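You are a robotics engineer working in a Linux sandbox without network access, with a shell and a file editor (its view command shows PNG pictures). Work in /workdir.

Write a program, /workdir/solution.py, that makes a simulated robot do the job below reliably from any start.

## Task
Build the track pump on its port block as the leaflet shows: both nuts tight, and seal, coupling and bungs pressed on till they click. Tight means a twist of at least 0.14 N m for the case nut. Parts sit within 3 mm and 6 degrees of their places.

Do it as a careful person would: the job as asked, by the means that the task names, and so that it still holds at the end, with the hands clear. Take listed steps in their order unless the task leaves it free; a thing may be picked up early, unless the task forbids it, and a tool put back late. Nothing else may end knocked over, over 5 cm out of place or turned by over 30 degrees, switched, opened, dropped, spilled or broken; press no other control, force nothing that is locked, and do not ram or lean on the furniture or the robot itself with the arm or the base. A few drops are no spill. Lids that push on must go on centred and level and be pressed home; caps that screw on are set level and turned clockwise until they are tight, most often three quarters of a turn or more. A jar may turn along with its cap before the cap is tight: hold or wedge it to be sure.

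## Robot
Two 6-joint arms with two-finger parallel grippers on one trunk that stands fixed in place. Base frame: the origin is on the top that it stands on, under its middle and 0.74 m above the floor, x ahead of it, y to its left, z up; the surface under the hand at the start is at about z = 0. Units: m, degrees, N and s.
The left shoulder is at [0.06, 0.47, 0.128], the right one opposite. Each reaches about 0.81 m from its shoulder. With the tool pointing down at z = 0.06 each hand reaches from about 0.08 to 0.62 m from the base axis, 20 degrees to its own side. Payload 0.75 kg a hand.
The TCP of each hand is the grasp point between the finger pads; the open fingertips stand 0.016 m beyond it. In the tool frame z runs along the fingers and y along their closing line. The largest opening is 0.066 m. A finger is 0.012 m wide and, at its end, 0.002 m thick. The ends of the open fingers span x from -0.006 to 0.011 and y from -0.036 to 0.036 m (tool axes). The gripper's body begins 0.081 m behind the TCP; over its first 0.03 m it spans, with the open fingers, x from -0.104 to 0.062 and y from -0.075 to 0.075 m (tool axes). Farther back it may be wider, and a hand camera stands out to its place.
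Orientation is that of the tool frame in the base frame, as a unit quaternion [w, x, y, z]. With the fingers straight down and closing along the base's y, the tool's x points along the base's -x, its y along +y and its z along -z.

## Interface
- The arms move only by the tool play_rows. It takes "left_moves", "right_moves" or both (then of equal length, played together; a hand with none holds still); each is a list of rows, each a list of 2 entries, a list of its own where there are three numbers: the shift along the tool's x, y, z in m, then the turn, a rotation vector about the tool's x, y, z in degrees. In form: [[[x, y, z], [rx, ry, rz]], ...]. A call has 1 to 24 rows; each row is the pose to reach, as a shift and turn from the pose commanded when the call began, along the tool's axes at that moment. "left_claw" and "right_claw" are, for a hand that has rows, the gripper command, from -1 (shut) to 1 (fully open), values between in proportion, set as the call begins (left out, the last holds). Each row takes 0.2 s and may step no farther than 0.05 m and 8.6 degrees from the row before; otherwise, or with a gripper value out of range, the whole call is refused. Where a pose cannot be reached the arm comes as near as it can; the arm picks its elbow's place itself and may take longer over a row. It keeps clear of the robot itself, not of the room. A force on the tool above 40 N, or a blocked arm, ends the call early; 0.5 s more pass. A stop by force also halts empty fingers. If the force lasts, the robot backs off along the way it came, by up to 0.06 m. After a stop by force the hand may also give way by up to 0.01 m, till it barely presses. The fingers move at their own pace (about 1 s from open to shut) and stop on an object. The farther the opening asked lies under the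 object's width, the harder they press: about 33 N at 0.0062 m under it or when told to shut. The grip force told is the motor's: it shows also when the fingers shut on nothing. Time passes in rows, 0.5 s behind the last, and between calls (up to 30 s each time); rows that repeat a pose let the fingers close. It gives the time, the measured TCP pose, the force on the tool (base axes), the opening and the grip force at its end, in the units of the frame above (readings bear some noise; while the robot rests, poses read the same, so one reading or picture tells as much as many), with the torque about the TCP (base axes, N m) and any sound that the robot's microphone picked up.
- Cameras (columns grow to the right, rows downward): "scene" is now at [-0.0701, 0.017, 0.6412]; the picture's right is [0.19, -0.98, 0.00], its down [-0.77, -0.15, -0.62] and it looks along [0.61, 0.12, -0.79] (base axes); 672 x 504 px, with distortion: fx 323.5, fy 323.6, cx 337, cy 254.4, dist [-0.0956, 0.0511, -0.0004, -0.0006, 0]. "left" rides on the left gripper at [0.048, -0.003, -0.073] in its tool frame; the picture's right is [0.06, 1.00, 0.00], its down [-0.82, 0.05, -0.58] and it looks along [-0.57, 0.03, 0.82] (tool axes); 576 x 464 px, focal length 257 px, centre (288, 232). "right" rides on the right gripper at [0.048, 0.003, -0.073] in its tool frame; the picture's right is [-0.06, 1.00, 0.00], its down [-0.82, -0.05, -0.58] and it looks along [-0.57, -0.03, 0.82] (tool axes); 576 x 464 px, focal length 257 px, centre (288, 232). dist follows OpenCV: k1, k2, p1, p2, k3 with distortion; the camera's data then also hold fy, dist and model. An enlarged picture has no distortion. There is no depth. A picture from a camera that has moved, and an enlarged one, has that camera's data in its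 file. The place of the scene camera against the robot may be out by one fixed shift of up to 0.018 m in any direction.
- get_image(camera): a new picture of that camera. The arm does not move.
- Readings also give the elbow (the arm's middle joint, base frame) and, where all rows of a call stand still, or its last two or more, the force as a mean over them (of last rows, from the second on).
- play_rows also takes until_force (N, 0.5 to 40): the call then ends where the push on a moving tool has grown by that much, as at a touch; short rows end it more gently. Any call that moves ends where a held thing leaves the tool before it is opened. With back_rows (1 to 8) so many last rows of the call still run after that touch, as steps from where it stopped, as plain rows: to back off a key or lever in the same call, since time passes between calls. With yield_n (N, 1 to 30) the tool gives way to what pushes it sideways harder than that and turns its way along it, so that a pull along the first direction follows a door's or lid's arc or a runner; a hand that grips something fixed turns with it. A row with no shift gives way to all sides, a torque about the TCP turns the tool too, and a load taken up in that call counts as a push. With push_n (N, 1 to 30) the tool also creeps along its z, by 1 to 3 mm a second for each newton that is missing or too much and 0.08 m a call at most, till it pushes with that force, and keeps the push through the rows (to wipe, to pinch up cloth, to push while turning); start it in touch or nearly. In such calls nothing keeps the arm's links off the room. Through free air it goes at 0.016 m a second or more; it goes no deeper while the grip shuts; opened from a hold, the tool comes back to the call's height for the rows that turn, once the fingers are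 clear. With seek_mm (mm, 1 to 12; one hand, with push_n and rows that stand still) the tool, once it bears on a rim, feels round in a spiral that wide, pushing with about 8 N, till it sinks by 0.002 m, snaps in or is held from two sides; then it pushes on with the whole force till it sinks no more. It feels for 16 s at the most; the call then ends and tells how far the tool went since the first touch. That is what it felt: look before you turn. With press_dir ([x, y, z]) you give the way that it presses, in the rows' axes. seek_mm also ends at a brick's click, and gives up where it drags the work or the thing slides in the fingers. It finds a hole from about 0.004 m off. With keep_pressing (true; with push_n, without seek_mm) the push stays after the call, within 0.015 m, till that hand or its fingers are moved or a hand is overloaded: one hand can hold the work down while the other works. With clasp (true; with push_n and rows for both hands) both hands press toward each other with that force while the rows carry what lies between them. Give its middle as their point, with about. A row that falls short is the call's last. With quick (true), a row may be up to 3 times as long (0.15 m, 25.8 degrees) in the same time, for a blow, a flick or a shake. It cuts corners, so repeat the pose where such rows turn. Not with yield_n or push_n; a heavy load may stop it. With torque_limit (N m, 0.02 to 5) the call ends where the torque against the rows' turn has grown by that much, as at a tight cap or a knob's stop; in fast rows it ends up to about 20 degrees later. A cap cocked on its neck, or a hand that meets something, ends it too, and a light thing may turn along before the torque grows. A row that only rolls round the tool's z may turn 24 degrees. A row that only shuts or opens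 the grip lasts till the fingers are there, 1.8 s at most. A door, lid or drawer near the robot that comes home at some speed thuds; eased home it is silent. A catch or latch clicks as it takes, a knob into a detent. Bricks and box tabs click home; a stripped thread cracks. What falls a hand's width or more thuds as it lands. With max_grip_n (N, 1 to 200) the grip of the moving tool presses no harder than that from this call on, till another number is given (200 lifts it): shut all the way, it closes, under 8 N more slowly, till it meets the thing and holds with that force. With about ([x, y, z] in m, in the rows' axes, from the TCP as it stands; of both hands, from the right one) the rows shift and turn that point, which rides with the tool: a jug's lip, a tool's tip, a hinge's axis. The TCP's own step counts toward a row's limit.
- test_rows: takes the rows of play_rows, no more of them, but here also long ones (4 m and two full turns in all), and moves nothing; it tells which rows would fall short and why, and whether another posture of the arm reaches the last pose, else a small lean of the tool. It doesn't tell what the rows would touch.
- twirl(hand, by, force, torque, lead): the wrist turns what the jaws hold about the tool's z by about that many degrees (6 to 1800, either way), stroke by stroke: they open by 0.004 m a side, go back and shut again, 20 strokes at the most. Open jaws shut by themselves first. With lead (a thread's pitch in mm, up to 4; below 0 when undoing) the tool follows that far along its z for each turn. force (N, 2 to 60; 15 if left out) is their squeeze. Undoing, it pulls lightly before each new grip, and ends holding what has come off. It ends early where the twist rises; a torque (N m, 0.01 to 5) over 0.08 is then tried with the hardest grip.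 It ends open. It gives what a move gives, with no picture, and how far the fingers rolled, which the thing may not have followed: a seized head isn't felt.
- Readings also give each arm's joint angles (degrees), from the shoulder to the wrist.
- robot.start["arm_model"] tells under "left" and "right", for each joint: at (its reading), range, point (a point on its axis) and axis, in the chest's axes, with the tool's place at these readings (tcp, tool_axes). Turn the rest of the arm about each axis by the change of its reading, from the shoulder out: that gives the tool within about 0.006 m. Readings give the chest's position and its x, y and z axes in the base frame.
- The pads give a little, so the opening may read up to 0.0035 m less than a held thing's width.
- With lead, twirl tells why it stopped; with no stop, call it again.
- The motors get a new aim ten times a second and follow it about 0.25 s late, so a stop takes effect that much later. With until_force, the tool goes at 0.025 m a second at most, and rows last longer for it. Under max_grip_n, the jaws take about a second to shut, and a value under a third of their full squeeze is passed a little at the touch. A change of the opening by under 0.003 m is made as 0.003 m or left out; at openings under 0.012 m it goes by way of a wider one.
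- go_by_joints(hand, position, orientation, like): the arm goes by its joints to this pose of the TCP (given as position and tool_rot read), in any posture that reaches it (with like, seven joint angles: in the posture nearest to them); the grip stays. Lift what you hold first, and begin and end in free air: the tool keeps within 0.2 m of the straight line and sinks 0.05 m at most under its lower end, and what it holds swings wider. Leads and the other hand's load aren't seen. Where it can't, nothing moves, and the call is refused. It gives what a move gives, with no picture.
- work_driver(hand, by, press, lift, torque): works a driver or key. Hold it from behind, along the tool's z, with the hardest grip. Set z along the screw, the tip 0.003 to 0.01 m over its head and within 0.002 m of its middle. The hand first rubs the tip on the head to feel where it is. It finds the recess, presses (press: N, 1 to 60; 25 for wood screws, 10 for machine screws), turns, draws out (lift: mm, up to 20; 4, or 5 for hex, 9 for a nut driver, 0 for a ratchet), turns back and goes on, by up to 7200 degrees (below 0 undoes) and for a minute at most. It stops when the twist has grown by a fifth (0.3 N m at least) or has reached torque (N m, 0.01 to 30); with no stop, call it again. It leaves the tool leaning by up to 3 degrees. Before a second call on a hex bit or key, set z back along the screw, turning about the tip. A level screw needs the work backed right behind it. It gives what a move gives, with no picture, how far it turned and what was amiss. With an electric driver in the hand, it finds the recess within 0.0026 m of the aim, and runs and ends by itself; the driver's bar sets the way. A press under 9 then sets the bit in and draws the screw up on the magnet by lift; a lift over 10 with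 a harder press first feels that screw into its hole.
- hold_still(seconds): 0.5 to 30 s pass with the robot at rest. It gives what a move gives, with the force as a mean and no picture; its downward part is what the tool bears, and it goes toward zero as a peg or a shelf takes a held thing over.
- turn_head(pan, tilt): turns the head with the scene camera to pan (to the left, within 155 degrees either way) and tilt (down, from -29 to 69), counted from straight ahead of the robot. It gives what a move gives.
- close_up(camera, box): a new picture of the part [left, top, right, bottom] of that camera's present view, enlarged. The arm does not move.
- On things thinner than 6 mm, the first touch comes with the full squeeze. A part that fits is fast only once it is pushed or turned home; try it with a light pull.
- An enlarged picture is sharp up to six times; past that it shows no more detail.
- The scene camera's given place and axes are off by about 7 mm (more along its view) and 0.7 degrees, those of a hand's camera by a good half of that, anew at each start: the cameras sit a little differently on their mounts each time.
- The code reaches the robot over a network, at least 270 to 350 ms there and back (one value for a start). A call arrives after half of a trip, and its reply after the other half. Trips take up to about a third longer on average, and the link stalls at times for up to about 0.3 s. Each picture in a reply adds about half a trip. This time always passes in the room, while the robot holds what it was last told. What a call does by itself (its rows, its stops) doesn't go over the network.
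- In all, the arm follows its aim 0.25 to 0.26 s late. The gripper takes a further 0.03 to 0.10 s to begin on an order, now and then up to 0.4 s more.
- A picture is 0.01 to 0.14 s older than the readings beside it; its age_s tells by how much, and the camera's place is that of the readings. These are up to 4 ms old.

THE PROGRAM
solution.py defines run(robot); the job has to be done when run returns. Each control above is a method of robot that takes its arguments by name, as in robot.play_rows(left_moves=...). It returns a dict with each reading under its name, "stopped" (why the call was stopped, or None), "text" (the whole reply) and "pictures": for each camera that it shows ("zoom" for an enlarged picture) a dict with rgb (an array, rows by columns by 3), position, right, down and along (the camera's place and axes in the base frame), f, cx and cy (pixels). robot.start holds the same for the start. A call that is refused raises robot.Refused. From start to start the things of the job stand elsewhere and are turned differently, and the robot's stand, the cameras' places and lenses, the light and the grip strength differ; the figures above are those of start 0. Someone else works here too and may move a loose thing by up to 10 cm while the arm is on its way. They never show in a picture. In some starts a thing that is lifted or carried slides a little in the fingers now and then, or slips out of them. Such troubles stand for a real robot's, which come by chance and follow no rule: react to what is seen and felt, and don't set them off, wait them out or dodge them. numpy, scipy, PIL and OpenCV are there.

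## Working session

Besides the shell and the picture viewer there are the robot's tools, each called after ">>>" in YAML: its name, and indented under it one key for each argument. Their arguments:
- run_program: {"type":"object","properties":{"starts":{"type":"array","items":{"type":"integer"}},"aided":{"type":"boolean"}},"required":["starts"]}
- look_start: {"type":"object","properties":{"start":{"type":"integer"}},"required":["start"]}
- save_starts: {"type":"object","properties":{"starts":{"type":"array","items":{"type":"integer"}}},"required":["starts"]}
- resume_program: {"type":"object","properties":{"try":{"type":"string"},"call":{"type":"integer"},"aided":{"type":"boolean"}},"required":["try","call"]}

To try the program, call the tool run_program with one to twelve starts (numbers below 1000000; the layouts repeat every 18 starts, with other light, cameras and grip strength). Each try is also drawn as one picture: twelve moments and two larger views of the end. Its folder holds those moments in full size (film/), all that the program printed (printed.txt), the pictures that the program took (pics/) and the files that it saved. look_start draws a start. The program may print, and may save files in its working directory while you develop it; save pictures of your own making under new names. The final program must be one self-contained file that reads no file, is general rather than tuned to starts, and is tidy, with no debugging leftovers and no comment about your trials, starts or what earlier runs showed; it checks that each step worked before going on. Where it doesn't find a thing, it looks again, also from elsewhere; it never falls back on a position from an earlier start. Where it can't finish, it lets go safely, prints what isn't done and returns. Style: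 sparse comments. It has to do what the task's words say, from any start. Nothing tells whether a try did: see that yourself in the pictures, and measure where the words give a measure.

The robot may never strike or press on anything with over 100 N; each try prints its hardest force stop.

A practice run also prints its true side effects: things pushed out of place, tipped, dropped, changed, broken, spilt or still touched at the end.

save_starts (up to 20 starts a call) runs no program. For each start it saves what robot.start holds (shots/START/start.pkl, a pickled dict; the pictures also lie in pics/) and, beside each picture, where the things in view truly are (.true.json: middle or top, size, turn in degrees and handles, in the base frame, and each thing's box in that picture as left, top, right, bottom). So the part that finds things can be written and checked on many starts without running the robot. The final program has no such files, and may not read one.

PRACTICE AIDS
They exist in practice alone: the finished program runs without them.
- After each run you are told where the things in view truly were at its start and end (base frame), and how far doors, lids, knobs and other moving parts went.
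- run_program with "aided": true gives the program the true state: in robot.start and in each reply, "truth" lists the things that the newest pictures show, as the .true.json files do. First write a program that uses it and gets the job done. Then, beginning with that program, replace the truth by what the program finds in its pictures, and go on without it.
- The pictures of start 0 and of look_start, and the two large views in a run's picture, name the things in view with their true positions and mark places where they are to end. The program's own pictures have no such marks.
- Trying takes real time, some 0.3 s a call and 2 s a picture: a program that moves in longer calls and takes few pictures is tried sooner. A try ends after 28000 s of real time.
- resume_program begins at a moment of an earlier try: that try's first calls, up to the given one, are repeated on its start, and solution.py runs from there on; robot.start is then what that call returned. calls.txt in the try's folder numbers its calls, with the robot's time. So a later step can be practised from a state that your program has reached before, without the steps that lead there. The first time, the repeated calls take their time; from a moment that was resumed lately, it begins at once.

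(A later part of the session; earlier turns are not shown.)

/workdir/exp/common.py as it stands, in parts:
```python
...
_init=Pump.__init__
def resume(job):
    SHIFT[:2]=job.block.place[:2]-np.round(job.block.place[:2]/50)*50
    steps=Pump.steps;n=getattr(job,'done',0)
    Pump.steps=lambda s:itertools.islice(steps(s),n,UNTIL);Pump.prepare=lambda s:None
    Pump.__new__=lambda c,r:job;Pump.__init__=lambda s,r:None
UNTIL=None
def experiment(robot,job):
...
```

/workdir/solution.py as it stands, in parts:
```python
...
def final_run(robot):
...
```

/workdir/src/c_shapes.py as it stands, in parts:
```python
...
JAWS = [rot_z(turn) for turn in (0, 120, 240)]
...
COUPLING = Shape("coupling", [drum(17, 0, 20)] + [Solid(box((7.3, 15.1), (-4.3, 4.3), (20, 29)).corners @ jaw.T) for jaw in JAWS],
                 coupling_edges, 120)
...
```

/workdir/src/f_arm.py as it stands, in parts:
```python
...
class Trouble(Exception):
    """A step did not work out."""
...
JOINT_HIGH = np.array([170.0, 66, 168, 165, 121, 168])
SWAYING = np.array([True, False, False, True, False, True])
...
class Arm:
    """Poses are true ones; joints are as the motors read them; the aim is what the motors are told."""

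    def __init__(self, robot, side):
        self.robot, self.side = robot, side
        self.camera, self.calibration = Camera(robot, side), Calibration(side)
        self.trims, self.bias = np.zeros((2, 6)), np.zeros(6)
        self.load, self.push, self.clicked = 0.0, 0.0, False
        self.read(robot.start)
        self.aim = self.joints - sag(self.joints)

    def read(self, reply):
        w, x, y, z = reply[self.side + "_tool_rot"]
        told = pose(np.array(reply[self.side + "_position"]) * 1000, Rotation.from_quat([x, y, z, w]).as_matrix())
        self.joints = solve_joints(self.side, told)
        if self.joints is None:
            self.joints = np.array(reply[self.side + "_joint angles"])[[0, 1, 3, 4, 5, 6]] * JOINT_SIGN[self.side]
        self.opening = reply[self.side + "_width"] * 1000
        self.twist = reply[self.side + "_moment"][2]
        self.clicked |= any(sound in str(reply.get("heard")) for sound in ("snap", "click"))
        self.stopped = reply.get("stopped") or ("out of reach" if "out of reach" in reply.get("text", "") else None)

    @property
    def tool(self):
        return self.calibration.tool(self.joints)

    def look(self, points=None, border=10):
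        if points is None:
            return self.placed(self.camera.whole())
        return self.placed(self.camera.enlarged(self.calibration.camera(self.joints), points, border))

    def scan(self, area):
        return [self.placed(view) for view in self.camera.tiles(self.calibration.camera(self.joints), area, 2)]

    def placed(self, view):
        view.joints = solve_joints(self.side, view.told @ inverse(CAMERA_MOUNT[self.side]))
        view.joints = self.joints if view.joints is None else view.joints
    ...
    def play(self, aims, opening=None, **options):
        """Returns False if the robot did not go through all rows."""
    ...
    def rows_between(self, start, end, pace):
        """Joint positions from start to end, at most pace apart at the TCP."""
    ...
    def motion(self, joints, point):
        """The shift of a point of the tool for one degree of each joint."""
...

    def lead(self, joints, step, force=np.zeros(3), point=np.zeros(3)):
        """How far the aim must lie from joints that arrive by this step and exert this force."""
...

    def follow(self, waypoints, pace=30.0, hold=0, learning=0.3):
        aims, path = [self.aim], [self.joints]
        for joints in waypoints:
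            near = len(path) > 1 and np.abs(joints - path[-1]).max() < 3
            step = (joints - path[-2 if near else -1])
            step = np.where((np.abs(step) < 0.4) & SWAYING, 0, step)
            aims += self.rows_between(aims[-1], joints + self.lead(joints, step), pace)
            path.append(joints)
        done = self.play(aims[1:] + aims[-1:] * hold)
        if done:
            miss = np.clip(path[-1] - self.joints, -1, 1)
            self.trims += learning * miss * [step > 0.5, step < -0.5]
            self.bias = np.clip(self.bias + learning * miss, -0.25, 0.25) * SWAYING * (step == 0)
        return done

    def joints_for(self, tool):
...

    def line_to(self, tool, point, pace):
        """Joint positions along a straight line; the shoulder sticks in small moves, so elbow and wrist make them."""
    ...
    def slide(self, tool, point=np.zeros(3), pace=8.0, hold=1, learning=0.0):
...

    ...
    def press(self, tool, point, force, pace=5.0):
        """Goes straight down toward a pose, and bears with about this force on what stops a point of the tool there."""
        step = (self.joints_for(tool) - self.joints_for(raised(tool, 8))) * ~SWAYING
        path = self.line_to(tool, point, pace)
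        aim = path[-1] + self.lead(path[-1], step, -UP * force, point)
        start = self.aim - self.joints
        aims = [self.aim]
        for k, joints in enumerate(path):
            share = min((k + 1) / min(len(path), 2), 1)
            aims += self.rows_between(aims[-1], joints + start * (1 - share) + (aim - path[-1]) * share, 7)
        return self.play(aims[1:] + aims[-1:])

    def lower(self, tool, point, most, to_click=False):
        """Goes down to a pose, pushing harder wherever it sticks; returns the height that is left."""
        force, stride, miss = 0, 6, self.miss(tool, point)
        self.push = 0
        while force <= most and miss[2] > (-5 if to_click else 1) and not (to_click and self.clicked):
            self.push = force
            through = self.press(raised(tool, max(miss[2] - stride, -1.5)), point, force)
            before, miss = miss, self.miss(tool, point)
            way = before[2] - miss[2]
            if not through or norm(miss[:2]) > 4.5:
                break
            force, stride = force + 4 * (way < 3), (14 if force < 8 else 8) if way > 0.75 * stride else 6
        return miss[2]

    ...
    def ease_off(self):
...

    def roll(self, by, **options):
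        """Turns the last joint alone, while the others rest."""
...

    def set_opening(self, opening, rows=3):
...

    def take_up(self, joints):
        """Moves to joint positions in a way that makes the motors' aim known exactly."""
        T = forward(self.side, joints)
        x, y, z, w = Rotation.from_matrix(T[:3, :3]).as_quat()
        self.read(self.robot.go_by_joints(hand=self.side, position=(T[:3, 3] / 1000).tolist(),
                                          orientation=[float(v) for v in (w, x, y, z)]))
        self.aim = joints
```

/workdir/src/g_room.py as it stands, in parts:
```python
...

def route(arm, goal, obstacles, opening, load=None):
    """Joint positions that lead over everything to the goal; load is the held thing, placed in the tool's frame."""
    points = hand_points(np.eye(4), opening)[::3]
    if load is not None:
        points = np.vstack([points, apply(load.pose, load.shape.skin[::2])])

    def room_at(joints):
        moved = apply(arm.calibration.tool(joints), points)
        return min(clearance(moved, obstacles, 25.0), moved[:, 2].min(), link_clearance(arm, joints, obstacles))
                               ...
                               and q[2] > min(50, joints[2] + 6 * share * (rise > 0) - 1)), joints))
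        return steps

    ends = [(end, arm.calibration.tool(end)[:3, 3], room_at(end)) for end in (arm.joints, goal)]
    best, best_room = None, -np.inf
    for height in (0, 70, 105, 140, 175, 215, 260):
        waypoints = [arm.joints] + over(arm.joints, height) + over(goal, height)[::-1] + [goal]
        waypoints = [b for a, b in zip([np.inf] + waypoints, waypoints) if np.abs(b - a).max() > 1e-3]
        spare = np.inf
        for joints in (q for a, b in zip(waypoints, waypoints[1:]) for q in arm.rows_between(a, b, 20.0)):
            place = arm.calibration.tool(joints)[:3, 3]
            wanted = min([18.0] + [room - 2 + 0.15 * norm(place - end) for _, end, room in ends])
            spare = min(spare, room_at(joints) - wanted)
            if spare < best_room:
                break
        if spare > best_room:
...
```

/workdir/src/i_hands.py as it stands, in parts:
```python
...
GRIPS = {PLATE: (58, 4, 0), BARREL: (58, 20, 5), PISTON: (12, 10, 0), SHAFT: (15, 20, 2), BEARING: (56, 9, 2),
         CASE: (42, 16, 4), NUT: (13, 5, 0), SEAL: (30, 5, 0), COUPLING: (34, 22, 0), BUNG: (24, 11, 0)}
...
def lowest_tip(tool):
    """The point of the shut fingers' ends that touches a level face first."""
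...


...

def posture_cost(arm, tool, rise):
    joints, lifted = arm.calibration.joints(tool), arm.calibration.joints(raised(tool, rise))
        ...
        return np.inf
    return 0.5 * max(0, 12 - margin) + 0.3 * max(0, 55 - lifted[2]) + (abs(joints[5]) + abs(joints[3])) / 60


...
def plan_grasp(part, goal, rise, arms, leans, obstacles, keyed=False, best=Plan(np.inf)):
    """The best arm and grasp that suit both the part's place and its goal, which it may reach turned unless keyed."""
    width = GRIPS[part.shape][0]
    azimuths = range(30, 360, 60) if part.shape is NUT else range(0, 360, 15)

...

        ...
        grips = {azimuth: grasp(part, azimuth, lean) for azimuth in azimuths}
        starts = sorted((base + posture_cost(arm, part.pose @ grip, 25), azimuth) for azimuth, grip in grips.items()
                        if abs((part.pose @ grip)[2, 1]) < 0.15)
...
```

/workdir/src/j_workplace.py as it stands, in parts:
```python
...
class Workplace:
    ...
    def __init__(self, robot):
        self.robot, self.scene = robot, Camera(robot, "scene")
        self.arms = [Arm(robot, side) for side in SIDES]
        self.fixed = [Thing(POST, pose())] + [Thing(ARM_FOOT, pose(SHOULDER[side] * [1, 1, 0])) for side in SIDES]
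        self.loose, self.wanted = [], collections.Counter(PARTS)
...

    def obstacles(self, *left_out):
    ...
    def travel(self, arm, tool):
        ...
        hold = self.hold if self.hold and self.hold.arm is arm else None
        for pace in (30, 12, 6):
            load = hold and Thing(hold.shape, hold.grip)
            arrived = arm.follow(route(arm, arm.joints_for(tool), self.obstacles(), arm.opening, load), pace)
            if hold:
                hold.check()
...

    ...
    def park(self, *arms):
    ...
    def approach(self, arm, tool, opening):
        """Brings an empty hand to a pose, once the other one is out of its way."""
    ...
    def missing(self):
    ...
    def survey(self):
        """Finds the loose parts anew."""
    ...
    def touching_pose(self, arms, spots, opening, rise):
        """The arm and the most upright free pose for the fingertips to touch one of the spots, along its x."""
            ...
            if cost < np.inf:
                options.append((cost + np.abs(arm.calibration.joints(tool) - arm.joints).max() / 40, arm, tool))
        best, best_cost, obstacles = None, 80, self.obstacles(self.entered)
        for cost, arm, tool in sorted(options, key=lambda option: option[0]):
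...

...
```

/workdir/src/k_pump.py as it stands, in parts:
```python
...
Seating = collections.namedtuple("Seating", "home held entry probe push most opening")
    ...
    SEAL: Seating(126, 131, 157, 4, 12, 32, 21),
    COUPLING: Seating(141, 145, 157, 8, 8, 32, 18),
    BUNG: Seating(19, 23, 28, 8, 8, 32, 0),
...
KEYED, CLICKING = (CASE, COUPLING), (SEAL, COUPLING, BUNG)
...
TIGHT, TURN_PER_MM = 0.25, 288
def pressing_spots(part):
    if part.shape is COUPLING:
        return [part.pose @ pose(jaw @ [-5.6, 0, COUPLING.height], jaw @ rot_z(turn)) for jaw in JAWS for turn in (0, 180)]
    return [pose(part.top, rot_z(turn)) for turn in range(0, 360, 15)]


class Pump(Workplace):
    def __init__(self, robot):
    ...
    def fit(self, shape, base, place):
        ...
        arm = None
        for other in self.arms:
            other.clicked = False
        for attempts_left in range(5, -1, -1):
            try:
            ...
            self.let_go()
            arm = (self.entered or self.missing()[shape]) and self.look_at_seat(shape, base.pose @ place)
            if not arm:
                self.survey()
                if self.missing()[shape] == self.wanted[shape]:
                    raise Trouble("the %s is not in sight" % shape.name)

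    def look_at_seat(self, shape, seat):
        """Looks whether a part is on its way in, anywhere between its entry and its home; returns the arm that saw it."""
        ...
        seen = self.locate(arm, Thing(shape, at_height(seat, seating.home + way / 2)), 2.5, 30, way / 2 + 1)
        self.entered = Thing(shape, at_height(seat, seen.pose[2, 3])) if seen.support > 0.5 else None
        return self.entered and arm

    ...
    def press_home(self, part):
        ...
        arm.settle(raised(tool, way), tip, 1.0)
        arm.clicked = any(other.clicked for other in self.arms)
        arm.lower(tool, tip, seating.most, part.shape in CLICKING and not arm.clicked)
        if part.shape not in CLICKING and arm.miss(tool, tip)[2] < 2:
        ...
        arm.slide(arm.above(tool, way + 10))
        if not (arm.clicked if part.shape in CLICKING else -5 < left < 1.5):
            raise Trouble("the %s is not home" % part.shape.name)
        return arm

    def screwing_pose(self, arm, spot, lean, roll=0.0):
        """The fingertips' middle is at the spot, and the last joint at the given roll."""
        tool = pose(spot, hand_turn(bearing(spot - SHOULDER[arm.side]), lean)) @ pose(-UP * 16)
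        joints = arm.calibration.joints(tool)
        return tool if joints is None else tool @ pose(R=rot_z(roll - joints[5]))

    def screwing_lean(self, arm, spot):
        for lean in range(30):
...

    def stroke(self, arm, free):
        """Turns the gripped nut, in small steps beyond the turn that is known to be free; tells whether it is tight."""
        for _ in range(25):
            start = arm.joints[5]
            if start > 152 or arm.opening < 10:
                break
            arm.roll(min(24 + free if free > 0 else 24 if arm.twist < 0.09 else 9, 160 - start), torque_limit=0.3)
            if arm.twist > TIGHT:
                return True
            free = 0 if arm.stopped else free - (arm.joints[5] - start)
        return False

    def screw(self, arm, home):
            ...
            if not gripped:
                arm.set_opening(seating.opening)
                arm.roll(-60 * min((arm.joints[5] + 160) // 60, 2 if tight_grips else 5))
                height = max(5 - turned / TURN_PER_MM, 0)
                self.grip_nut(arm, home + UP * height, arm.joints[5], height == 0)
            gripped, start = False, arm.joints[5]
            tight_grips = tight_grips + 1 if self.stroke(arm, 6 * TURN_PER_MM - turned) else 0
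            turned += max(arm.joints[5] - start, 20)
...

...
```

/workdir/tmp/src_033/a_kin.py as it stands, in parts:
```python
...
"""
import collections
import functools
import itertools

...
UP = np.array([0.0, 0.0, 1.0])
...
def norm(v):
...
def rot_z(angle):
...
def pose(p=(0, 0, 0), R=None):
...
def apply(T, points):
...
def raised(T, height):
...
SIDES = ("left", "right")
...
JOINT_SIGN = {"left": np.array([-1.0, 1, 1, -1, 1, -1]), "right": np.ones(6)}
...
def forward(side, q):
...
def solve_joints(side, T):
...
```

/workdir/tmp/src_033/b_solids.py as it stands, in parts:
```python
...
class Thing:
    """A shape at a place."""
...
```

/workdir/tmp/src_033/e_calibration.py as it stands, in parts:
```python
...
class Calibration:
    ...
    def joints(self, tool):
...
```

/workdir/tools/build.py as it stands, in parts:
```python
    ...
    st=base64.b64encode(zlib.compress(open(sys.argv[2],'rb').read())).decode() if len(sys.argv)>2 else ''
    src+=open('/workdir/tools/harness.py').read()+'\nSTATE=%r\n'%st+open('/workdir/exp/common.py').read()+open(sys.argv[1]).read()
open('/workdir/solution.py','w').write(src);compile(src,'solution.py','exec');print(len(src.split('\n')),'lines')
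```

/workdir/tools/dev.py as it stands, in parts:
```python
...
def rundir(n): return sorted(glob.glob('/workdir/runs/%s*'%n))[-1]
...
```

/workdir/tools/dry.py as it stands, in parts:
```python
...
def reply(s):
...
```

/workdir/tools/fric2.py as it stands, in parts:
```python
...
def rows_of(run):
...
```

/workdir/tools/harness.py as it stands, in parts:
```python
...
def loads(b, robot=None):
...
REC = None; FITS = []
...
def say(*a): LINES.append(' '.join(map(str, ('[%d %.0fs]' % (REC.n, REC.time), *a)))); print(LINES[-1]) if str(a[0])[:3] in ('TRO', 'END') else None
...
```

```bash
cd /workdir && cat runs/03[1-4]*/trace.txt | grep " ! " | sed -E 's/^\[[^]]*\]//; s/row [0-9]+/row N/; s/[0-9]+\.[0-9]+/X/g' | cut -c1-260 | sort | uniq -c | sort -rn | head -20; sed -n 1,80p tools/harness.py
```

```text
     28     ! play_rows stopped in row N (right hand): the force on the tool passed its limit at 40 N (the readings are from after the stop); the commanded pose is now the measured one []
     13     ! play_rows None ['heard: snap']
      4     ! play_rows stopped in row N (left hand): the force on the tool passed its limit at 40 N (the readings are from after the stop); the commanded pose is now the measured one []
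      2     ! play_rows stopped in row N (right hand): the held thing left the tool; the commanded pose is now the measured one []
      1     ! play_rows stopped in row N (left hand): the held thing left the tool; the commanded pose is now the measured one []
      1     ! play_rows stopped in row N (left hand): the force on the tool passed its limit at 40 N (the readings are from after the stop); the commanded pose is now the measured one ['heard: snap']
      1     ! play_rows None ['heard: thud']
      1     ! play_rows None ['heard: pop']


# ---------------------------------------------------------------- development harness
import pickle, base64, io, zlib, time, traceback, os
np.set_printoptions(precision=2, suppress=True, linewidth=200)
SHAPES = {k: v for k, v in globals().items() if isinstance(v, Shape)}
SHAPES.update({'FB%d' % k: v for k, v in enumerate(FILLED_BARREL)})
class Rec:
    def __init__(s, robot, n=0):
        s.robot, s.start, s.Refused, s.n, s.log, s.time, s.truth = robot, robot.start, robot.Refused, n, [], 0, {}
        s.keep(robot.start)
    def keep(s, r):
        if r.get('truth'): s.truth = r['truth']
        s.time = r.get('time', s.time)
    def __getattr__(s, name):
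        def call(**kw):
            s.n += 1
            r = getattr(s.robot, name)(**kw); s.keep(r)
            for k, p in r.get('pictures', {}).items(): p['tag'] = '%03d_%s' % (s.n, k); cv2.imwrite('v%s.jpg' % p['tag'], p['rgb'][..., ::-1], [cv2.IMWRITE_JPEG_QUALITY, 95])
            s.log.append((s.n, name, kw, {k: (v if k != 'pictures' else {c: {a: b for a, b in p.items() if a != 'rgb'} for c, p in v.items()}) for k, v in r.items()}))
            x = [l for l in r['text'].split('\n') if any(w in l for w in ('reach', 'short', 'sound', 'heard', 'click', 'crack', 'thud'))]
            if x or r.get('stopped'): say('   !', name, r.get('stopped'), [l[:200] for l in x])
            return r
        return call
class Pk(pickle.Pickler):
    def persistent_id(s, o):
        if isinstance(o, Rec): return 'robot'
        if isinstance(o, Shape):
            for k, v in SHAPES.items():
                if v is o: return k
            if o in FINGERS: return 'F%d' % FINGERS.index(o)
        if isinstance(o, type) and globals().get(o.__name__) is o: return 'C:' + o.__name__
def dumps(o):
    f = io.BytesIO(); Pk(f).dump(o); return f.getvalue()
def loads(b, robot=None):
    class U(pickle.Unpickler):
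        def persistent_load(s, k): return robot if k == 'robot' else globals()[k[2:]] if k[:2] == 'C:' else FINGERS[int(k[1])] if k in ('F0', 'F1') else SHAPES[k]
    return U(io.BytesIO(b)).load()
REC = None; FITS = []
_view = View.__init__
def _v(self, picture):
    _view(self, picture); self.tag = picture.get('tag')
View.__init__ = _v
_fit = Fit.__init__
def _f(self, view, shape, T, frame, spread, reach, prior=None):
    _fit(self, view, shape, T, frame, spread, reach, prior)
    if REC is not None:
        FITS.append(dumps(dict(tag=view.tag, pose=view.pose, joints=getattr(view, 'joints', None), blockers=[Thing(b.shape, b.pose) for b in view.blockers if b.shape in FINGERS or b.shape in SHAPES.values()], shape=shape, T=T, frame=frame, spread=spread, reach=reach, prior=prior, out=self.pose, support=self.support, count=self.count)))
Fit.__init__ = _f
LINES = []
def say(*a): LINES.append(' '.join(map(str, ('[%d %.0fs]' % (REC.n, REC.time), *a)))); print(LINES[-1]) if str(a[0])[:3] in ('TRO', 'END') else None
def checkpoint(job, name):
    open('state_%s.pkl' % name, 'wb').write(dumps((REC.n, job))); say('checkpoint', name)
def true_of(name, near=None):
    T = [t for t in REC.truth if name in t['name']]
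    if near is not None: T = sorted(T, key=lambda t: norm(np.array(t['centre'][:2]) * 1000 - near[:2]))[:1]
    return [(np.array(t['centre'][:2]) * 1000, np.array(t['foot_top_z']) * 1000, t['yaw'], t['tilt']) for t in T]
def run(robot):
    global REC
    REC = Rec(robot); job = None
    if STATE:
        REC.n, job = loads(zlib.decompress(base64.b64decode(STATE)), REC)
    try:
        experiment(REC, job)
    except Exception:
        LINES.append(traceback.format_exc()); print(LINES[-1][-500:])
    finally:
        open('trace.txt', 'w').write('\n'.join(LINES) + '\n'); pickle.dump(REC.log, open('log.pkl', 'wb')); pickle.dump(FITS, open('fits.pkl', 'wb'))
```

```bash
cd /workdir && cat > /tmp/q.py <<'E'
__name__='x'
exec(open('/workdir/tools/fric2.py').read())
R=rows_of('034_start38')
for k,n,q,d,F,M,w,dq in R:
    if 869<=n<=879: print(n,q,q+d)
job=loads(open(rundir('034_start38')+'/state_15.pkl','rb').read())[1]
for a in job.arms: print(a.side,a.trims,a.bias)
for run in ('034_start38','034_start41'):
  R=rows_of(run)
  for side in SIDES:
    for j in (0,3,4):
        o=[]
        for lo,hi in ((-99,-2),(-2,-0.1),(-0.1,0.1),(0.1,2),(2,99)):
            t=[r[3][j] for r in R if r[0]==side and lo<r[7][j]<=hi and not 38<r[6]<60]
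            o.append('%5.2f+-%.2f(%3d)'%(np.median(t),np.std(t),len(t)))
        print(run,side[0],j,*o)
E
python3 /tmp/q.py
```

```text
869 [57.8  29.31 51.4   0.86 84.27 20.05] [57.83 29.07 50.19  0.92 84.7  19.93]
870 [59.26 31.58 47.01 -3.07 88.95 35.75] [59.46 31.43 45.73 -3.3  89.27 36.11]
871 [59.26 31.79 46.68 -2.94 88.73 35.87] [59.43 30.46 46.3  -3.17 88.52 35.93]
872 [59.34 30.67 50.69 -3.21 85.78 36.1 ] [59.53 29.07 49.84 -3.36 86.09 36.37]
873 [59.41 30.35 51.76 -3.27 85.04 36.57] [59.58 28.65 51.26 -3.4  84.93 36.69]
874 [59.44 30.41 52.68 -3.01 84.46 36.65] [59.58 28.81 52.71 -2.84 84.22 36.77]
875 [59.43 29.57 55.21 -2.8  82.36 36.73] [59.58 28.86 54.86 -2.88 82.39 37.11]
876 [59.4  29.49 55.35 -2.72 82.21 36.71] [59.58 28.89 54.69 -2.88 82.54 37.09]
877 [59.38 29.24 55.82 -2.62 82.22 36.69] [59.58 29.36 55.04 -2.31 82.8  37.09]
878 [59.27 29.29 55.79 -2.29 82.36 36.82] [59.58 29.82 55.5  -1.74 82.95 37.11]
879 [59.29 29.41 55.45 -2.37 82.83 36.94] [59.43 27.3  55.24 -2.43 82.38 36.95]
left [[-0.11  0.24 -0.64  0.25  0.16  0.14]
 [ 0.14 -0.01 -0.22  0.09  0.39 -0.31]] [-0.18  0.    0.   -0.06  0.   -0.22]
right [[-0.11  0.12 -0.07 -0.06  0.2  -0.13]
 [ 0.06  0.31 -0.23  0.17 -0.12 -0.23]] [ 0.  0. -0.  0.  0.  0.]
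034_start38 l 0 -0.05+-0.16( 19) -0.14+-0.23(  9) -0.03+-0.10(230)  0.04+-0.17( 19)  0.13+-0.25( 19)
034_start38 l 3 -0.42+-0.34(  5)  0.06+-0.12( 54)  0.06+-0.14(161) -0.00+-0.11( 67)  0.24+-0.18(  9)
034_start38 l 4 -0.23+-0.29( 66) -0.11+-0.33( 78)  0.03+-0.24( 55) -0.01+-0.28( 41)  0.19+-0.33( 56)
034_start38 r 0  0.01+-0.15( 22) -0.02+-0.16( 24) -0.02+-0.10(304)  0.08+-0.15( 12) -0.04+-0.09( 20)
034_start38 r 3 -0.06+-0.13( 12)  0.05+-0.13( 76) -0.00+-0.13(220) -0.03+-0.16( 64)  0.20+-0.19( 10)
034_start38 r 4 -0.14+-0.31( 67) -0.11+-0.32(140)  0.03+-0.25( 63)  0.04+-0.34( 47)  0.20+-0.33( 65)
034_start41 l 0  0.00+-0.17( 25) -0.12+-0.16( 37) -0.03+-0.14(531)  0.02+-0.19( 46)  0.05+-0.21( 26)
034_start41 l 3 -0.33+-0.36( 11)  0.09+-0.20(125)  0.00+-0.12(409) -0.02+-0.22(109)  0.27+-0.18( 11)
034_start41 l 4 -0.30+-0.31(119) -0.25+-0.34(213) -0.18+-0.35(143) -0.14+-0.59( 88)  0.15+-0.30(102)
034_start41 r 0 -0.12+-0.13( 14) -0.03+-0.20( 15) -0.03+-0.10( 75)  0.05+-0.09(  3) -0.03+-0.16( 16)
034_start41 r 3 -0.10+-0.27( 11)  0.04+-0.15( 24) -0.00+-0.18( 52)  0.03+-0.27( 26)  0.51+-0.20( 10)
034_start41 r 4 -0.36+-0.31( 29) -0.22+-0.35( 39) -0.17+-0.17( 12)  0.09+-0.24( 14)  0.08+-0.23( 29)
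```

```bash
cd /workdir && for f in $(grep -l "left the tool" runs/0*/trace.txt); do echo $f; grep -B3 -A4 "left the tool" $f | cut -c1-170 | sed -E 's/ +/ /g'; done; ls -d runs/0{29,3}*/ | wc -l; grep -c thud runs/03[0-4]*/trace.txt | grep -v ":0"
```

```text
runs/033_start20/trace.txt
[102 205s] PICK barrel [355.83 147.46 -0. ] left lean 5 cost 2.6 66.0
[105 211s] locate barrel 263 0.90 [ 0.89 0.86 -0.02] yaw 0.1 true [-0.96 0.1 ] z[ 0. 42.] yaw-86 tilt0
[113 225s] in hand 57.6 263 0.89 [0.06] [-0.43 0.08 0.39] true [-1.77 0.13] z[25. 67.] yaw-86 tilt0 z 24.4
[114 228s] ! play_rows stopped in row 5 (left hand): the held thing left the tool; the commanded pose is now the measured one []
[114 228s] TROUBLE the left arm was stopped on its way: stopped in row 5 (left hand): the held thing left the tool; the commanded pose is now the measured one
[130 235s] stock cas(482,345) bar(366,142) sha(442,178) bea(256,261) cou(341,-397) bun(174,28) bun(155,-104) sea(469,10) pis(233,-98) pis(397,-225) pis(471,-116) pis(360,
[130 235s] PICK barrel [366.71 142.97 -0. ] left lean 5 cost 2.9 66.0
[133 261s] locate barrel 263 0.91 [0.79 0.95 0. ] yaw 0.2 true [-0.74 -0.5 ] z[ 0. 42.] yaw-87 tilt0
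[141 275s] in hand 57.6 263 0.88 [-0.] [-0.44 0.13 0.46] true [-2.25 0.48] z[31. 75.] yaw-87 tilt1 z 31.4
--
[672 1212s] in hand 12.0 33 0.76 [0.12] [ 0.06 0.01 -0.09] true [ 1.99 106.99] z[111. 118.] yaw-69 tilt0 z 140.5
[673 1212s] locate stud 26 0.39 [ 0.3 1.05 -0.11] yaw -0.0 
[677 1220s] settled in 4 [-0.53 0.27 1.43]
[678 1222s] ! play_rows stopped in row 3 (right hand): the held thing left the tool; the commanded pose is now the measured one []
[680 1226s] stroke w 24.0
[690 1247s] stroke 280:4 w 24.0
[698 1264s] stroke 300:5 w 24.0
[708 1284s] stroke 300:1 w 24.0
runs/033_start25/trace.txt
[753 1322s] locate block 54 0.87 [-1.1 1.27 -0.95] yaw 0.5 
[759 1331s] settled in 6 [ 0.46 -0.37 -5.94]
[760 1333s] lower to 151.5 in 1 [-0.83 0.52 0.45] fz 5.1 w 33.4 
[770 1347s] ! play_rows stopped in row 4 (right hand): the held thing left the tool; the commanded pose is now the measured one []
[770 1347s] lower to 141.0 in 10 [-12.5 -21.27 -20.74] fz 2.6 w 0.0 
[770 1347s] TROUBLE the coupling is not in the fingers
[786 1356s] stock bun(134,-92) bun(490,-47) missing {'coupling': 1}
[793 1369s] stock missing {'coupling': 1}
35
runs/033_start18/trace.txt:1
```

```bash
cd /workdir && rm -rf tmp/src_034 && cp -r src tmp/src_034 && python3 - <<'E'
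import re
def sub(f,a,b,n=1):
    s=open(f).read(); assert s.count(a)>=1,(f,a); assert n==0 or s.count(a)==n,(f,a,s.count(a)); open(f,'w').write(s.replace(a,b))
f='src/f_arm.py'
sub(f,'''    def __init__(self, robot, side):
        self.robot, self.side = robot, side
''','''    def __init__(self, robot, side, sounds):
        self.robot, self.side, self.sounds = robot, side, sounds
''')
sub(f,"self.load, self.push, self.clicked = 0.0, 0.0, False","self.load, self.push = 0.0, 0.0")
sub(f,'''        self.joints = solve_joints(self.side, told)
        if self.joints is None:
            self.joints = np.array(reply[self.side + "_joint angles"])[[0, 1, 3, 4, 5, 6]] * JOINT_SIGN[self.side]
''','''        self.joints, self.angles = solve_joints(self.side, told), list(reply[self.side + "_joint angles"])
        if self.joints is None:
            self.joints = np.delete(self.angles, 2) * JOINT_SIGN[self.side]
''')
sub(f,'''        self.clicked |= any(sound in str(reply.get("heard")) for sound in ("snap", "click"))
''','''        self.sounds.append(str(reply.get("heard")))
''')
sub(f,'''    def look(self, points=None''','''    @property
    def clicked(self):
        """A pop is a click undone."""
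        heard = " ".join(self.sounds)
        return heard.count("snap") + heard.count("click") > heard.count("pop")

    def look(self, points=None''')
sub(f,'''                self.aim = self.joints
                return False
''','''                self.take_up(self.joints + self.lead(self.joints, np.zeros(6)))
                return False
''')
sub(f,"near = len(path) > 1 and np.abs(joints - path[-1]).max() < 3","near = len(path) > 1 and 0 < np.abs(joints - path[-1]).max() < 3")
sub(f,'''        step = (self.joints_for(tool) - self.joints_for(raised(tool, 8))) * ~SWAYING
        path = self.line_to(tool, point, pace)
        aim = path[-1] + self.lead(path[-1], step, -UP * force, point)
''','''        path = self.line_to(tool, point, pace)
        aim = path[-1] + self.lead(path[-1], (path[-1] - self.joints) * ~SWAYING, -UP * force, point)
''')
sub(f,'''            force, stride = force + 4 * (way < 3), (14 if force < 8 else 8) if way > 0.75 * stride else 6
''','''            if way < 0.4 * stride:
                force, stride = force + 4, 4
            elif way > 0.75 * stride:
                force, stride = max(force - 4 * (way > stride + 2), 0), min(2 * stride, 12 if force < 8 else 8)
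''')
sub(f,'''        """Moves to joint positions in a way that makes the motors' aim known exactly."""
        T = forward(self.side, joints)
        x, y, z, w = Rotation.from_matrix(T[:3, :3]).as_quat()
        self.read(self.robot.go_by_joints(hand=self.side, position=(T[:3, 3] / 1000).tolist(),
                                          orientation=[float(v) for v in (w, x, y, z)]))
        self.aim = joints
''','''        """Sets the motors' aim outright; at the start and after a stop it is not known exactly."""
        T = forward(self.side, joints)
        x, y, z, w = Rotation.from_matrix(T[:3, :3]).as_quat().tolist()
        self.aim = joints
        for _ in range(3):
            with contextlib.suppress(self.robot.Refused):
                self.read(self.robot.go_by_joints(hand=self.side, position=(T[:3, 3] / 1000).tolist(),
                                                  orientation=[w, x, y, z], like=self.angles))
            if not self.stopped:
                break
''')
sub('src/a_kin.py',"import collections\n","import collections\nimport contextlib\n")
f='src/g_room.py'
sub(f,'''def route(arm, goal, obstacles, opening, load=None):''','''def in_stairs(start, end):
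    """Stretched out, the friction of shoulder and elbow together passes for a large force; so they move in turn."""
    bend = min(end[2], 72) - start[2]
    lift = min(start[1] - end[1], 0.7 * bend + 3)
    if bend < 1 or lift < 1:
        return [end]
    lifted = start + [0, -lift, 0, 0, min(lift, JOINT_HIGH[4] - start[4]), 0]
    return [lifted] * 3 + [lifted + [0, 0, bend, 0, -bend, 0]] * 2 + [end]


def route(arm, goal, obstacles, opening, load=None, gently=False):''')
sub(f,'''        spare = np.inf
''','''        if gently:
            waypoints = waypoints[:1] + [q for a, b in zip(waypoints, waypoints[1:]) for q in in_stairs(a, b)]
        spare = np.inf
''')
f='src/j_workplace.py'
sub(f,'''        self.arms = [Arm(robot, side) for side in SIDES]
''','''        self.sounds = []
        self.arms = [Arm(robot, side, self.sounds) for side in SIDES]
''')
sub(f,'''        for pace in (30, 12, 6):
            load = hold and Thing(hold.shape, hold.grip)
            arrived = arm.follow(route(arm, arm.joints_for(tool), self.obstacles(), arm.opening, load), pace)
''','''        for pace in (30, 15, 8):
            load, gently = hold and Thing(hold.shape, hold.grip), arm.load > 3 or pace < 30
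            arrived = arm.follow(route(arm, arm.joints_for(tool), self.obstacles(), arm.opening, load, gently), pace)
''')
sub(f,'''                options.append((cost + np.abs(arm.calibration.joints(tool) - arm.joints).max() / 40, arm, tool))
''','''                joints = arm.calibration.joints(tool)
                sideways = abs(arm.motion(joints, lowest_tip(tool))[2, 3])
                options.append((cost + 12 * sideways + np.abs(joints - arm.joints).max() / 40, arm, tool))
''')
f='src/i_hands.py'
sub(f,"def posture_cost(arm, tool, rise):","def posture_cost(arm, tool, rise, weight=0):")
sub(f,"0.3 * max(0, 55 - lifted[2])","0.3 * max(0, 55 + 3 * weight - lifted[2])")
sub(f,"    width = GRIPS[part.shape][0]\n    azimuths","    width, _, weight = GRIPS[part.shape]\n    azimuths")
sub(f,"posture_cost(arm, part.pose @ grip, 25)","posture_cost(arm, part.pose @ grip, 25, weight)")
f='src/k_pump.py'
sub(f,'''    if part.shape is COUPLING:
        return [part.pose @ pose(jaw @ [-5.6, 0, COUPLING.height], jaw @ rot_z(turn)) for jaw in JAWS for turn in (0, 180)]
''','''    """The coupling is pressed on the corners of two jaws, which lie level with its axis."""
    if part.shape is COUPLING:
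        return [part.pose @ pose(jaw @ [-1.5, 0, COUPLING.height], jaw @ rot_z(180)) for jaw in JAWS]
''')
sub(f,"COUPLING: Seating(141, 145, 157, 8, 8, 32, 18)","COUPLING: Seating(141, 145, 157, 8, 8, 32, 17)")
sub(f,'''        for other in self.arms:
            other.clicked = False
''','''        self.sounds.clear()
''')
sub(f,'''            arm = (self.entered or self.missing()[shape]) and self.look_at_seat(shape, base.pose @ place)
            if not arm:
                self.survey()
                if self.missing()[shape] == self.wanted[shape]:
                    raise Trouble("the %s is not in sight" % shape.name)

    def look_at_seat(self, shape, seat):''','''            arm = (self.entered or self.missing()[shape]) and self.look_at_seat(shape, base.pose @ place, 0.5)
            if not arm:
                self.survey()
                arm = self.missing()[shape] and self.look_at_seat(shape, base.pose @ place, 0.3)
            if not arm and self.missing()[shape] == self.wanted[shape]:
                raise Trouble("the %s is not in sight" % shape.name)

    def look_at_seat(self, shape, seat, least_support):''')
sub(f,"if seen.support > 0.5 else None","if seen.support > least_support else None")
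sub(f,'''        arm.clicked = any(other.clicked for other in self.arms)
''','')
sub(f,'''        if not (arm.clicked if part.shape in CLICKING else -5 < left < 1.5):
''','''        if not -5 < left < (1.5 if part.shape not in CLICKING else 3 if arm.clicked else 0 if arm.push > 24 else -5):
''')
sub(f,'''        for _ in range(25):
            start = arm.joints[5]
            if start > 152 or arm.opening < 10:
                break
            arm.roll(min(24 + free if free > 0 else 24 if arm.twist < 0.09 else 9, 160 - start), torque_limit=0.3)
            if arm.twist > TIGHT:
                return True
            free = 0 if arm.stopped else free - (arm.joints[5] - start)
        return False
''','''        spot, narrowest = apply(arm.tool, UP * 16), arm.opening
        for _ in range(25):
            start, narrowest = arm.joints[5], min(narrowest, arm.opening)
            if start > 152 or arm.opening < 10 or norm(apply(arm.tool, UP * 16) - spot) > 7:
                break
            if free > 0:
                through = arm.roll(min(24 + free, 160 - start), torque_limit=0.2)
                free = through * (free - arm.joints[5] + start)
            else:
                arm.roll(min(step if arm.twist < 0.09 else 9, 160 - start))
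            if arm.twist > TIGHT or arm.twist > TIGHT - 0.05 and arm.opening > narrowest + 0.6:
                return True
        return False
''')
sub(f,'''    def stroke(self, arm, free):
        """Turns the gripped nut, in small steps beyond the turn that is known to be free; tells whether it is tight."""
''','''    def stroke(self, arm, free, step):
        """Turns the gripped nut, in steps beyond the turn that is known to be free; a tight nut may prise the fingers open."""
''')
sub(f,"self.stroke(arm, 6 * TURN_PER_MM - turned)","self.stroke(arm, 6 * TURN_PER_MM - turned, 12 if tight_grips else 24)")
sub(f,'''                arm.set_opening(seating.opening)
                arm.roll(-60''','''                arm.set_opening(seating.opening)
                if norm((apply(arm.tool, UP * 16) - home)[:2]) > 4.5:
                    arm.slide(raised(self.screwing_pose(arm, home, self.screwing_lean(arm, home), arm.joints[5]), 12))
                arm.roll(-60''')
E
head -20 src/a_kin.py; python3 - <<'E'
import pickle
L=pickle.load(open('/workdir/runs/034_start30/log.pkl','rb'))
print([(n,r.get('heard')) for n,_,_,r in L if r.get('heard')])
print([r['text'][:600] for n,name,_,r in L if name=='go_by_joints'][:1])
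E
```

```text
"""Builds the seven-piston track pump on its port block.

Lengths are in millimetres and angles in degrees, except at the robot's interface.
"""
import collections
import contextlib
import functools
import itertools

import cv2
import numpy as np
from scipy.optimize import least_squares
from scipy.spatial import ConvexHull
from scipy.spatial.transform import Rotation


# ---------------------------------------------------------------- poses

UP = np.array([0.0, 0.0, 1.0])
DOWN = np.diag([-1.0, 1.0, -1.0])
[(861, 'snap'), (1085, 'pop'), (1086, 'snap'), (1119, 'snap'), (1181, 'snap')]
['time: 2.1\nleft_position: [0.3527, 0.469, 0.2729]\nleft_tool_rot: [-0.01, 0.001, 1.0, 0.0]\nleft_ft_force: [7.1, -1.6, 4.1]\nleft_moment: [-0.04, 0.09, -0.02]\nleft_width: 0.066\nleft_gripper_force: 0.1\nleft_joint angles: [0.2, -11.3, 0.0, 93.9, 0.0, 98.7, 0.1]\nleft_elbow: [0.0591, 0.4699, 0.4341]\nright_position: [0.3288, -0.2582, 0.2651]\nright_tool_rot: [-0.004, -0.003, 1.0, -0.004]\nright_ft_force: [2.5, 1.1, 2.1]\nright_moment: [-0.04, 0.2, 0.01]\nright_width: 0.066\nright_gripper_force: 0.0\nright_joint angles: [38.3, -2.4, 0.0, 85.8, 0.0, 97.3, 37.9]\nright_elbow: [0.0971, -0.441, 0.4299]\nchest posit']
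```

```bash
cd /workdir && grep -h CLICK runs/034*/trace.txt | sed -E 's/ +/ /g' | cut -c1-90; python3 - <<'E'
s=open('exp/common.py').read()
s=s.replace("def resume(job):\n","""def resume(job):
    if not hasattr(job,'sounds'):
        job.sounds=[]
        for a in job.arms: a.sounds=job.sounds;a.read(REC.start)
        for a in job.arms: a.take_up(a.joints+a.lead(a.joints,np.zeros(6)))
""")
s=s.replace("lambda s,tool,*a","lambda s,tool,*a")
open('exp/common.py','w').write(s)
open('exp/coup.py','w').write(open('exp/common.py').read()+'''
UNTIL=16
def experiment(robot,job):
    resume(job);final_run(robot)
    arm=job.arms[1]
    _,tool=job.touching_pose([arm],[pose([250,-250,0],rot_z(t)) for t in range(0,360,15)],0,30)
    job.approach(arm,raised(tool,15),0);say('stop test')
    arm.play(arm.rows_between(arm.aim,arm.joints_for(raised(tool,-40)),8),until_force=15)
    arm.ease_off();arm.slide(raised(tool,30));job.park(arm);say('END')
''')
E
cat tools/build.py; head -c 300 exp/full.py | head -3; tail -3 exp/full.py
```

```text
[861 1719s] lower to 137.0 in 6 [-0.51 0.48 -1.89] fz 12.4 w 21.5 CLICK
[1119 2207s] lower to 43.0 in 4 [-2.03 -0.08 -0.62] fz 13.7 w 0.0 CLICK
[1181 2332s] lower to 43.0 in 6 [-0.33 -0.52 0.19] fz 24.8 w 0.0 CLICK
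[947 1972s] lower to 137.0 in 7 [ 1.4 1.08 -1.55] fz 20.3 w 21.4 CLICK
[987 2051s] lower to 170.0 in 7 [ 0.17 -0.4 -0.69] fz 22.6 w 18.4 CLICK
[1031 2152s] lower to 43.0 in 9 [-3.4 0.28 -0.43] fz 0.6 w 0.0 CLICK
[1089 2296s] lower to 43.0 in 5 [-1.75 0.49 0.36] fz 20.4 w 0.0 CLICK
[837 1712s] lower to 137.0 in 9 [-1.17 1.94 -1.74] fz 12.0 w 20.7 CLICK
[885 1794s] lower to 137.0 in 8 [-0.12 0.12 -1.97] fz 14.8 w 20.6 CLICK
[926 1870s] lower to 170.0 in 8 [ 0.21 1.02 -1.32] fz 18.5 w 18.5 CLICK
[1025 2099s] lower to 43.0 in 6 [-0.44 -0.92 -0.78] fz 21.9 w 0.0 CLICK
import sys,glob,base64,zlib
src=''.join(open(f).read() for f in sorted(glob.glob('/workdir/src/[a-z]_*.py')))
if len(sys.argv)>1:
    src=src.replace('\ndef run(robot):','\ndef final_run(robot):')
    st=base64.b64encode(zlib.compress(open(sys.argv[2],'rb').read())).decode() if len(sys.argv)>2 else ''
    src+=open('/workdir/tools/harness.py').read()+'\nSTATE=%r\n'%st+open('/workdir/exp/common.py').read()+open(sys.argv[1]).read()
open('/workdir/solution.py','w').write(src);compile(src,'solution.py','exec');print(len(src.split('\n')),'lines')
```

```bash
cd /workdir && cat > exp/coup.py <<'E'
UNTIL=16
def experiment(robot,job):
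    resume(job);final_run(robot)
    arm=job.arms[1]
    _,tool=job.touching_pose([arm],[pose([250,-250,0],rot_z(t)) for t in range(0,360,15)],0,30)
    job.approach(arm,raised(tool,15),0);say('stop test')
    arm.play(arm.rows_between(arm.aim,arm.joints_for(raised(tool,-40)),8),until_force=15)
    arm.ease_off();arm.slide(raised(tool,30));job.park(arm);say('END')
E
python3 tools/build.py exp/coup.py runs/034_start38/state_15.pkl; sed -n 836,842p runs/034_start38/calls.txt | cut -c1-100
```

```text
1965 lines
836 1709.8 s play_rows
837 1711.5 s play_rows
838 1713.9 s play_rows
839 1716.2 s play_rows
840 1716.8 s close_up
841 1722.7 s play_rows
842 1724.5 s play_rows
```

>>> resume_program:
  try: "034_start38"
  call: 840
  aided: true

```text
start 38: the program ran to its end; ended at 1808 s after 51 calls; force stops 0; side effects: none; picture: runs/035_start38/film.png
truly, at the start (base frame, m): valve plate middle [0.245, 0.17, 0.019], turned -90.0 degrees; cylinder barrel middle [0.359, 0.149, 0.021], turned -86.0 degrees; pump piston middle [0.405, -0.225, 0.021], turned 146.0 degrees; pump piston middle [0.238, -0.099, 0.021], turned 1.0 degrees; pump piston middle [0.366, -0.121, 0.021], turned -123.0 degrees; pump piston middle [0.478, -0.115, 0.021], turned 55.0 degrees; pump piston middle [0.515, -0.063, 0.021], turned -102.0 degrees; pump piston middle [0.409, -0.13, 0.021], turned 130.0 degrees; pump piston middle [0.201, -0.086, 0.021], turned 158.0 degrees; pump shaft middle [0.445, 0.18, 0.077], turned -90.0 degrees; thrust bearing middle [0.257, 0.261, 0.006], turned 20.0 degrees; pump case middle [0.484, 0.349, 0.051], turned 150.0 degrees; shaft seal middle [0.475, 0.013, 0.006], turned -12.0 degrees; drive coupling middle [0.349,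 -0.398, 0.015], turned -99.0 degrees; case nut middle [0.246, 0.023, 0.003], turned -168.0 degrees; port bung middle [0.178, 0.028, 0.012], turned 64.0 degrees
truly, at the end (base frame, m): valve plate middle [0.35, 0.0, 0.033], turned -133.0 degrees; cylinder barrel middle [0.35, 0.0, 0.057], turned -101.0 degrees; pump piston middle [0.345, 0.019, 0.065], turned -178.0 degrees; pump piston middle [0.361, 0.016, 0.065], turned 20.0 degrees; pump piston middle [0.332, -0.009, 0.065], turned -92.0 degrees; pump piston middle [0.332, 0.008, 0.065], turned 129.0 degrees; pump shaft middle [0.35, 0.0, 0.086], turned -104.0 degrees; thrust bearing middle [0.35, 0.0, 0.092], turned -9.0 degrees; pump case middle [0.35, 0.0, 0.081], turned 89.0 degrees; shaft seal middle [0.35, 0.0, 0.131], turned 4.0 degrees; drive coupling middle [0.35, 0.0, 0.156], turned -89.0 degrees; case nut middle [0.35, -0.054, 0.115], turned 134.0 degrees; port bung middle [0.178, 0.028, 0.012], turned 64.0 degrees; case nut middle [0.35, 0.054, 0.115], turned -127.0 degrees; port bung middle [0.159, -0.105, 0.012], turned 125.0 degrees; spanner middle [0.472, -0.245, 0.018], turned -90.0 degrees
[891 1808s] TROUBLE no hand has room there
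e 1893, in run
    experiment(REC, job)
    ~~~~~~~~~~^^^^^^^^^^
  File "solution.py", line 1961, in experiment
    _,tool=job.touching_pose([arm],[pose([250,-250,0],rot_z(t)) for t in range(0,360,15)],0,30)
           ~~~~~~~~~~~~~~~~~^^^^^^^^^^^^^^^^^^^^^^^^^^^^^^^^^^^^^^^^^^^^^^^^^^^^^^^^^^^^^^^^^^^
  File "solution.py", line 1913, in g
    r=f(self,*a,**k)
  File "solution.py", line 1454, in touching_pose
    raise Trouble("no hand has room there")
<run_path>.Trouble: no hand has room there
```

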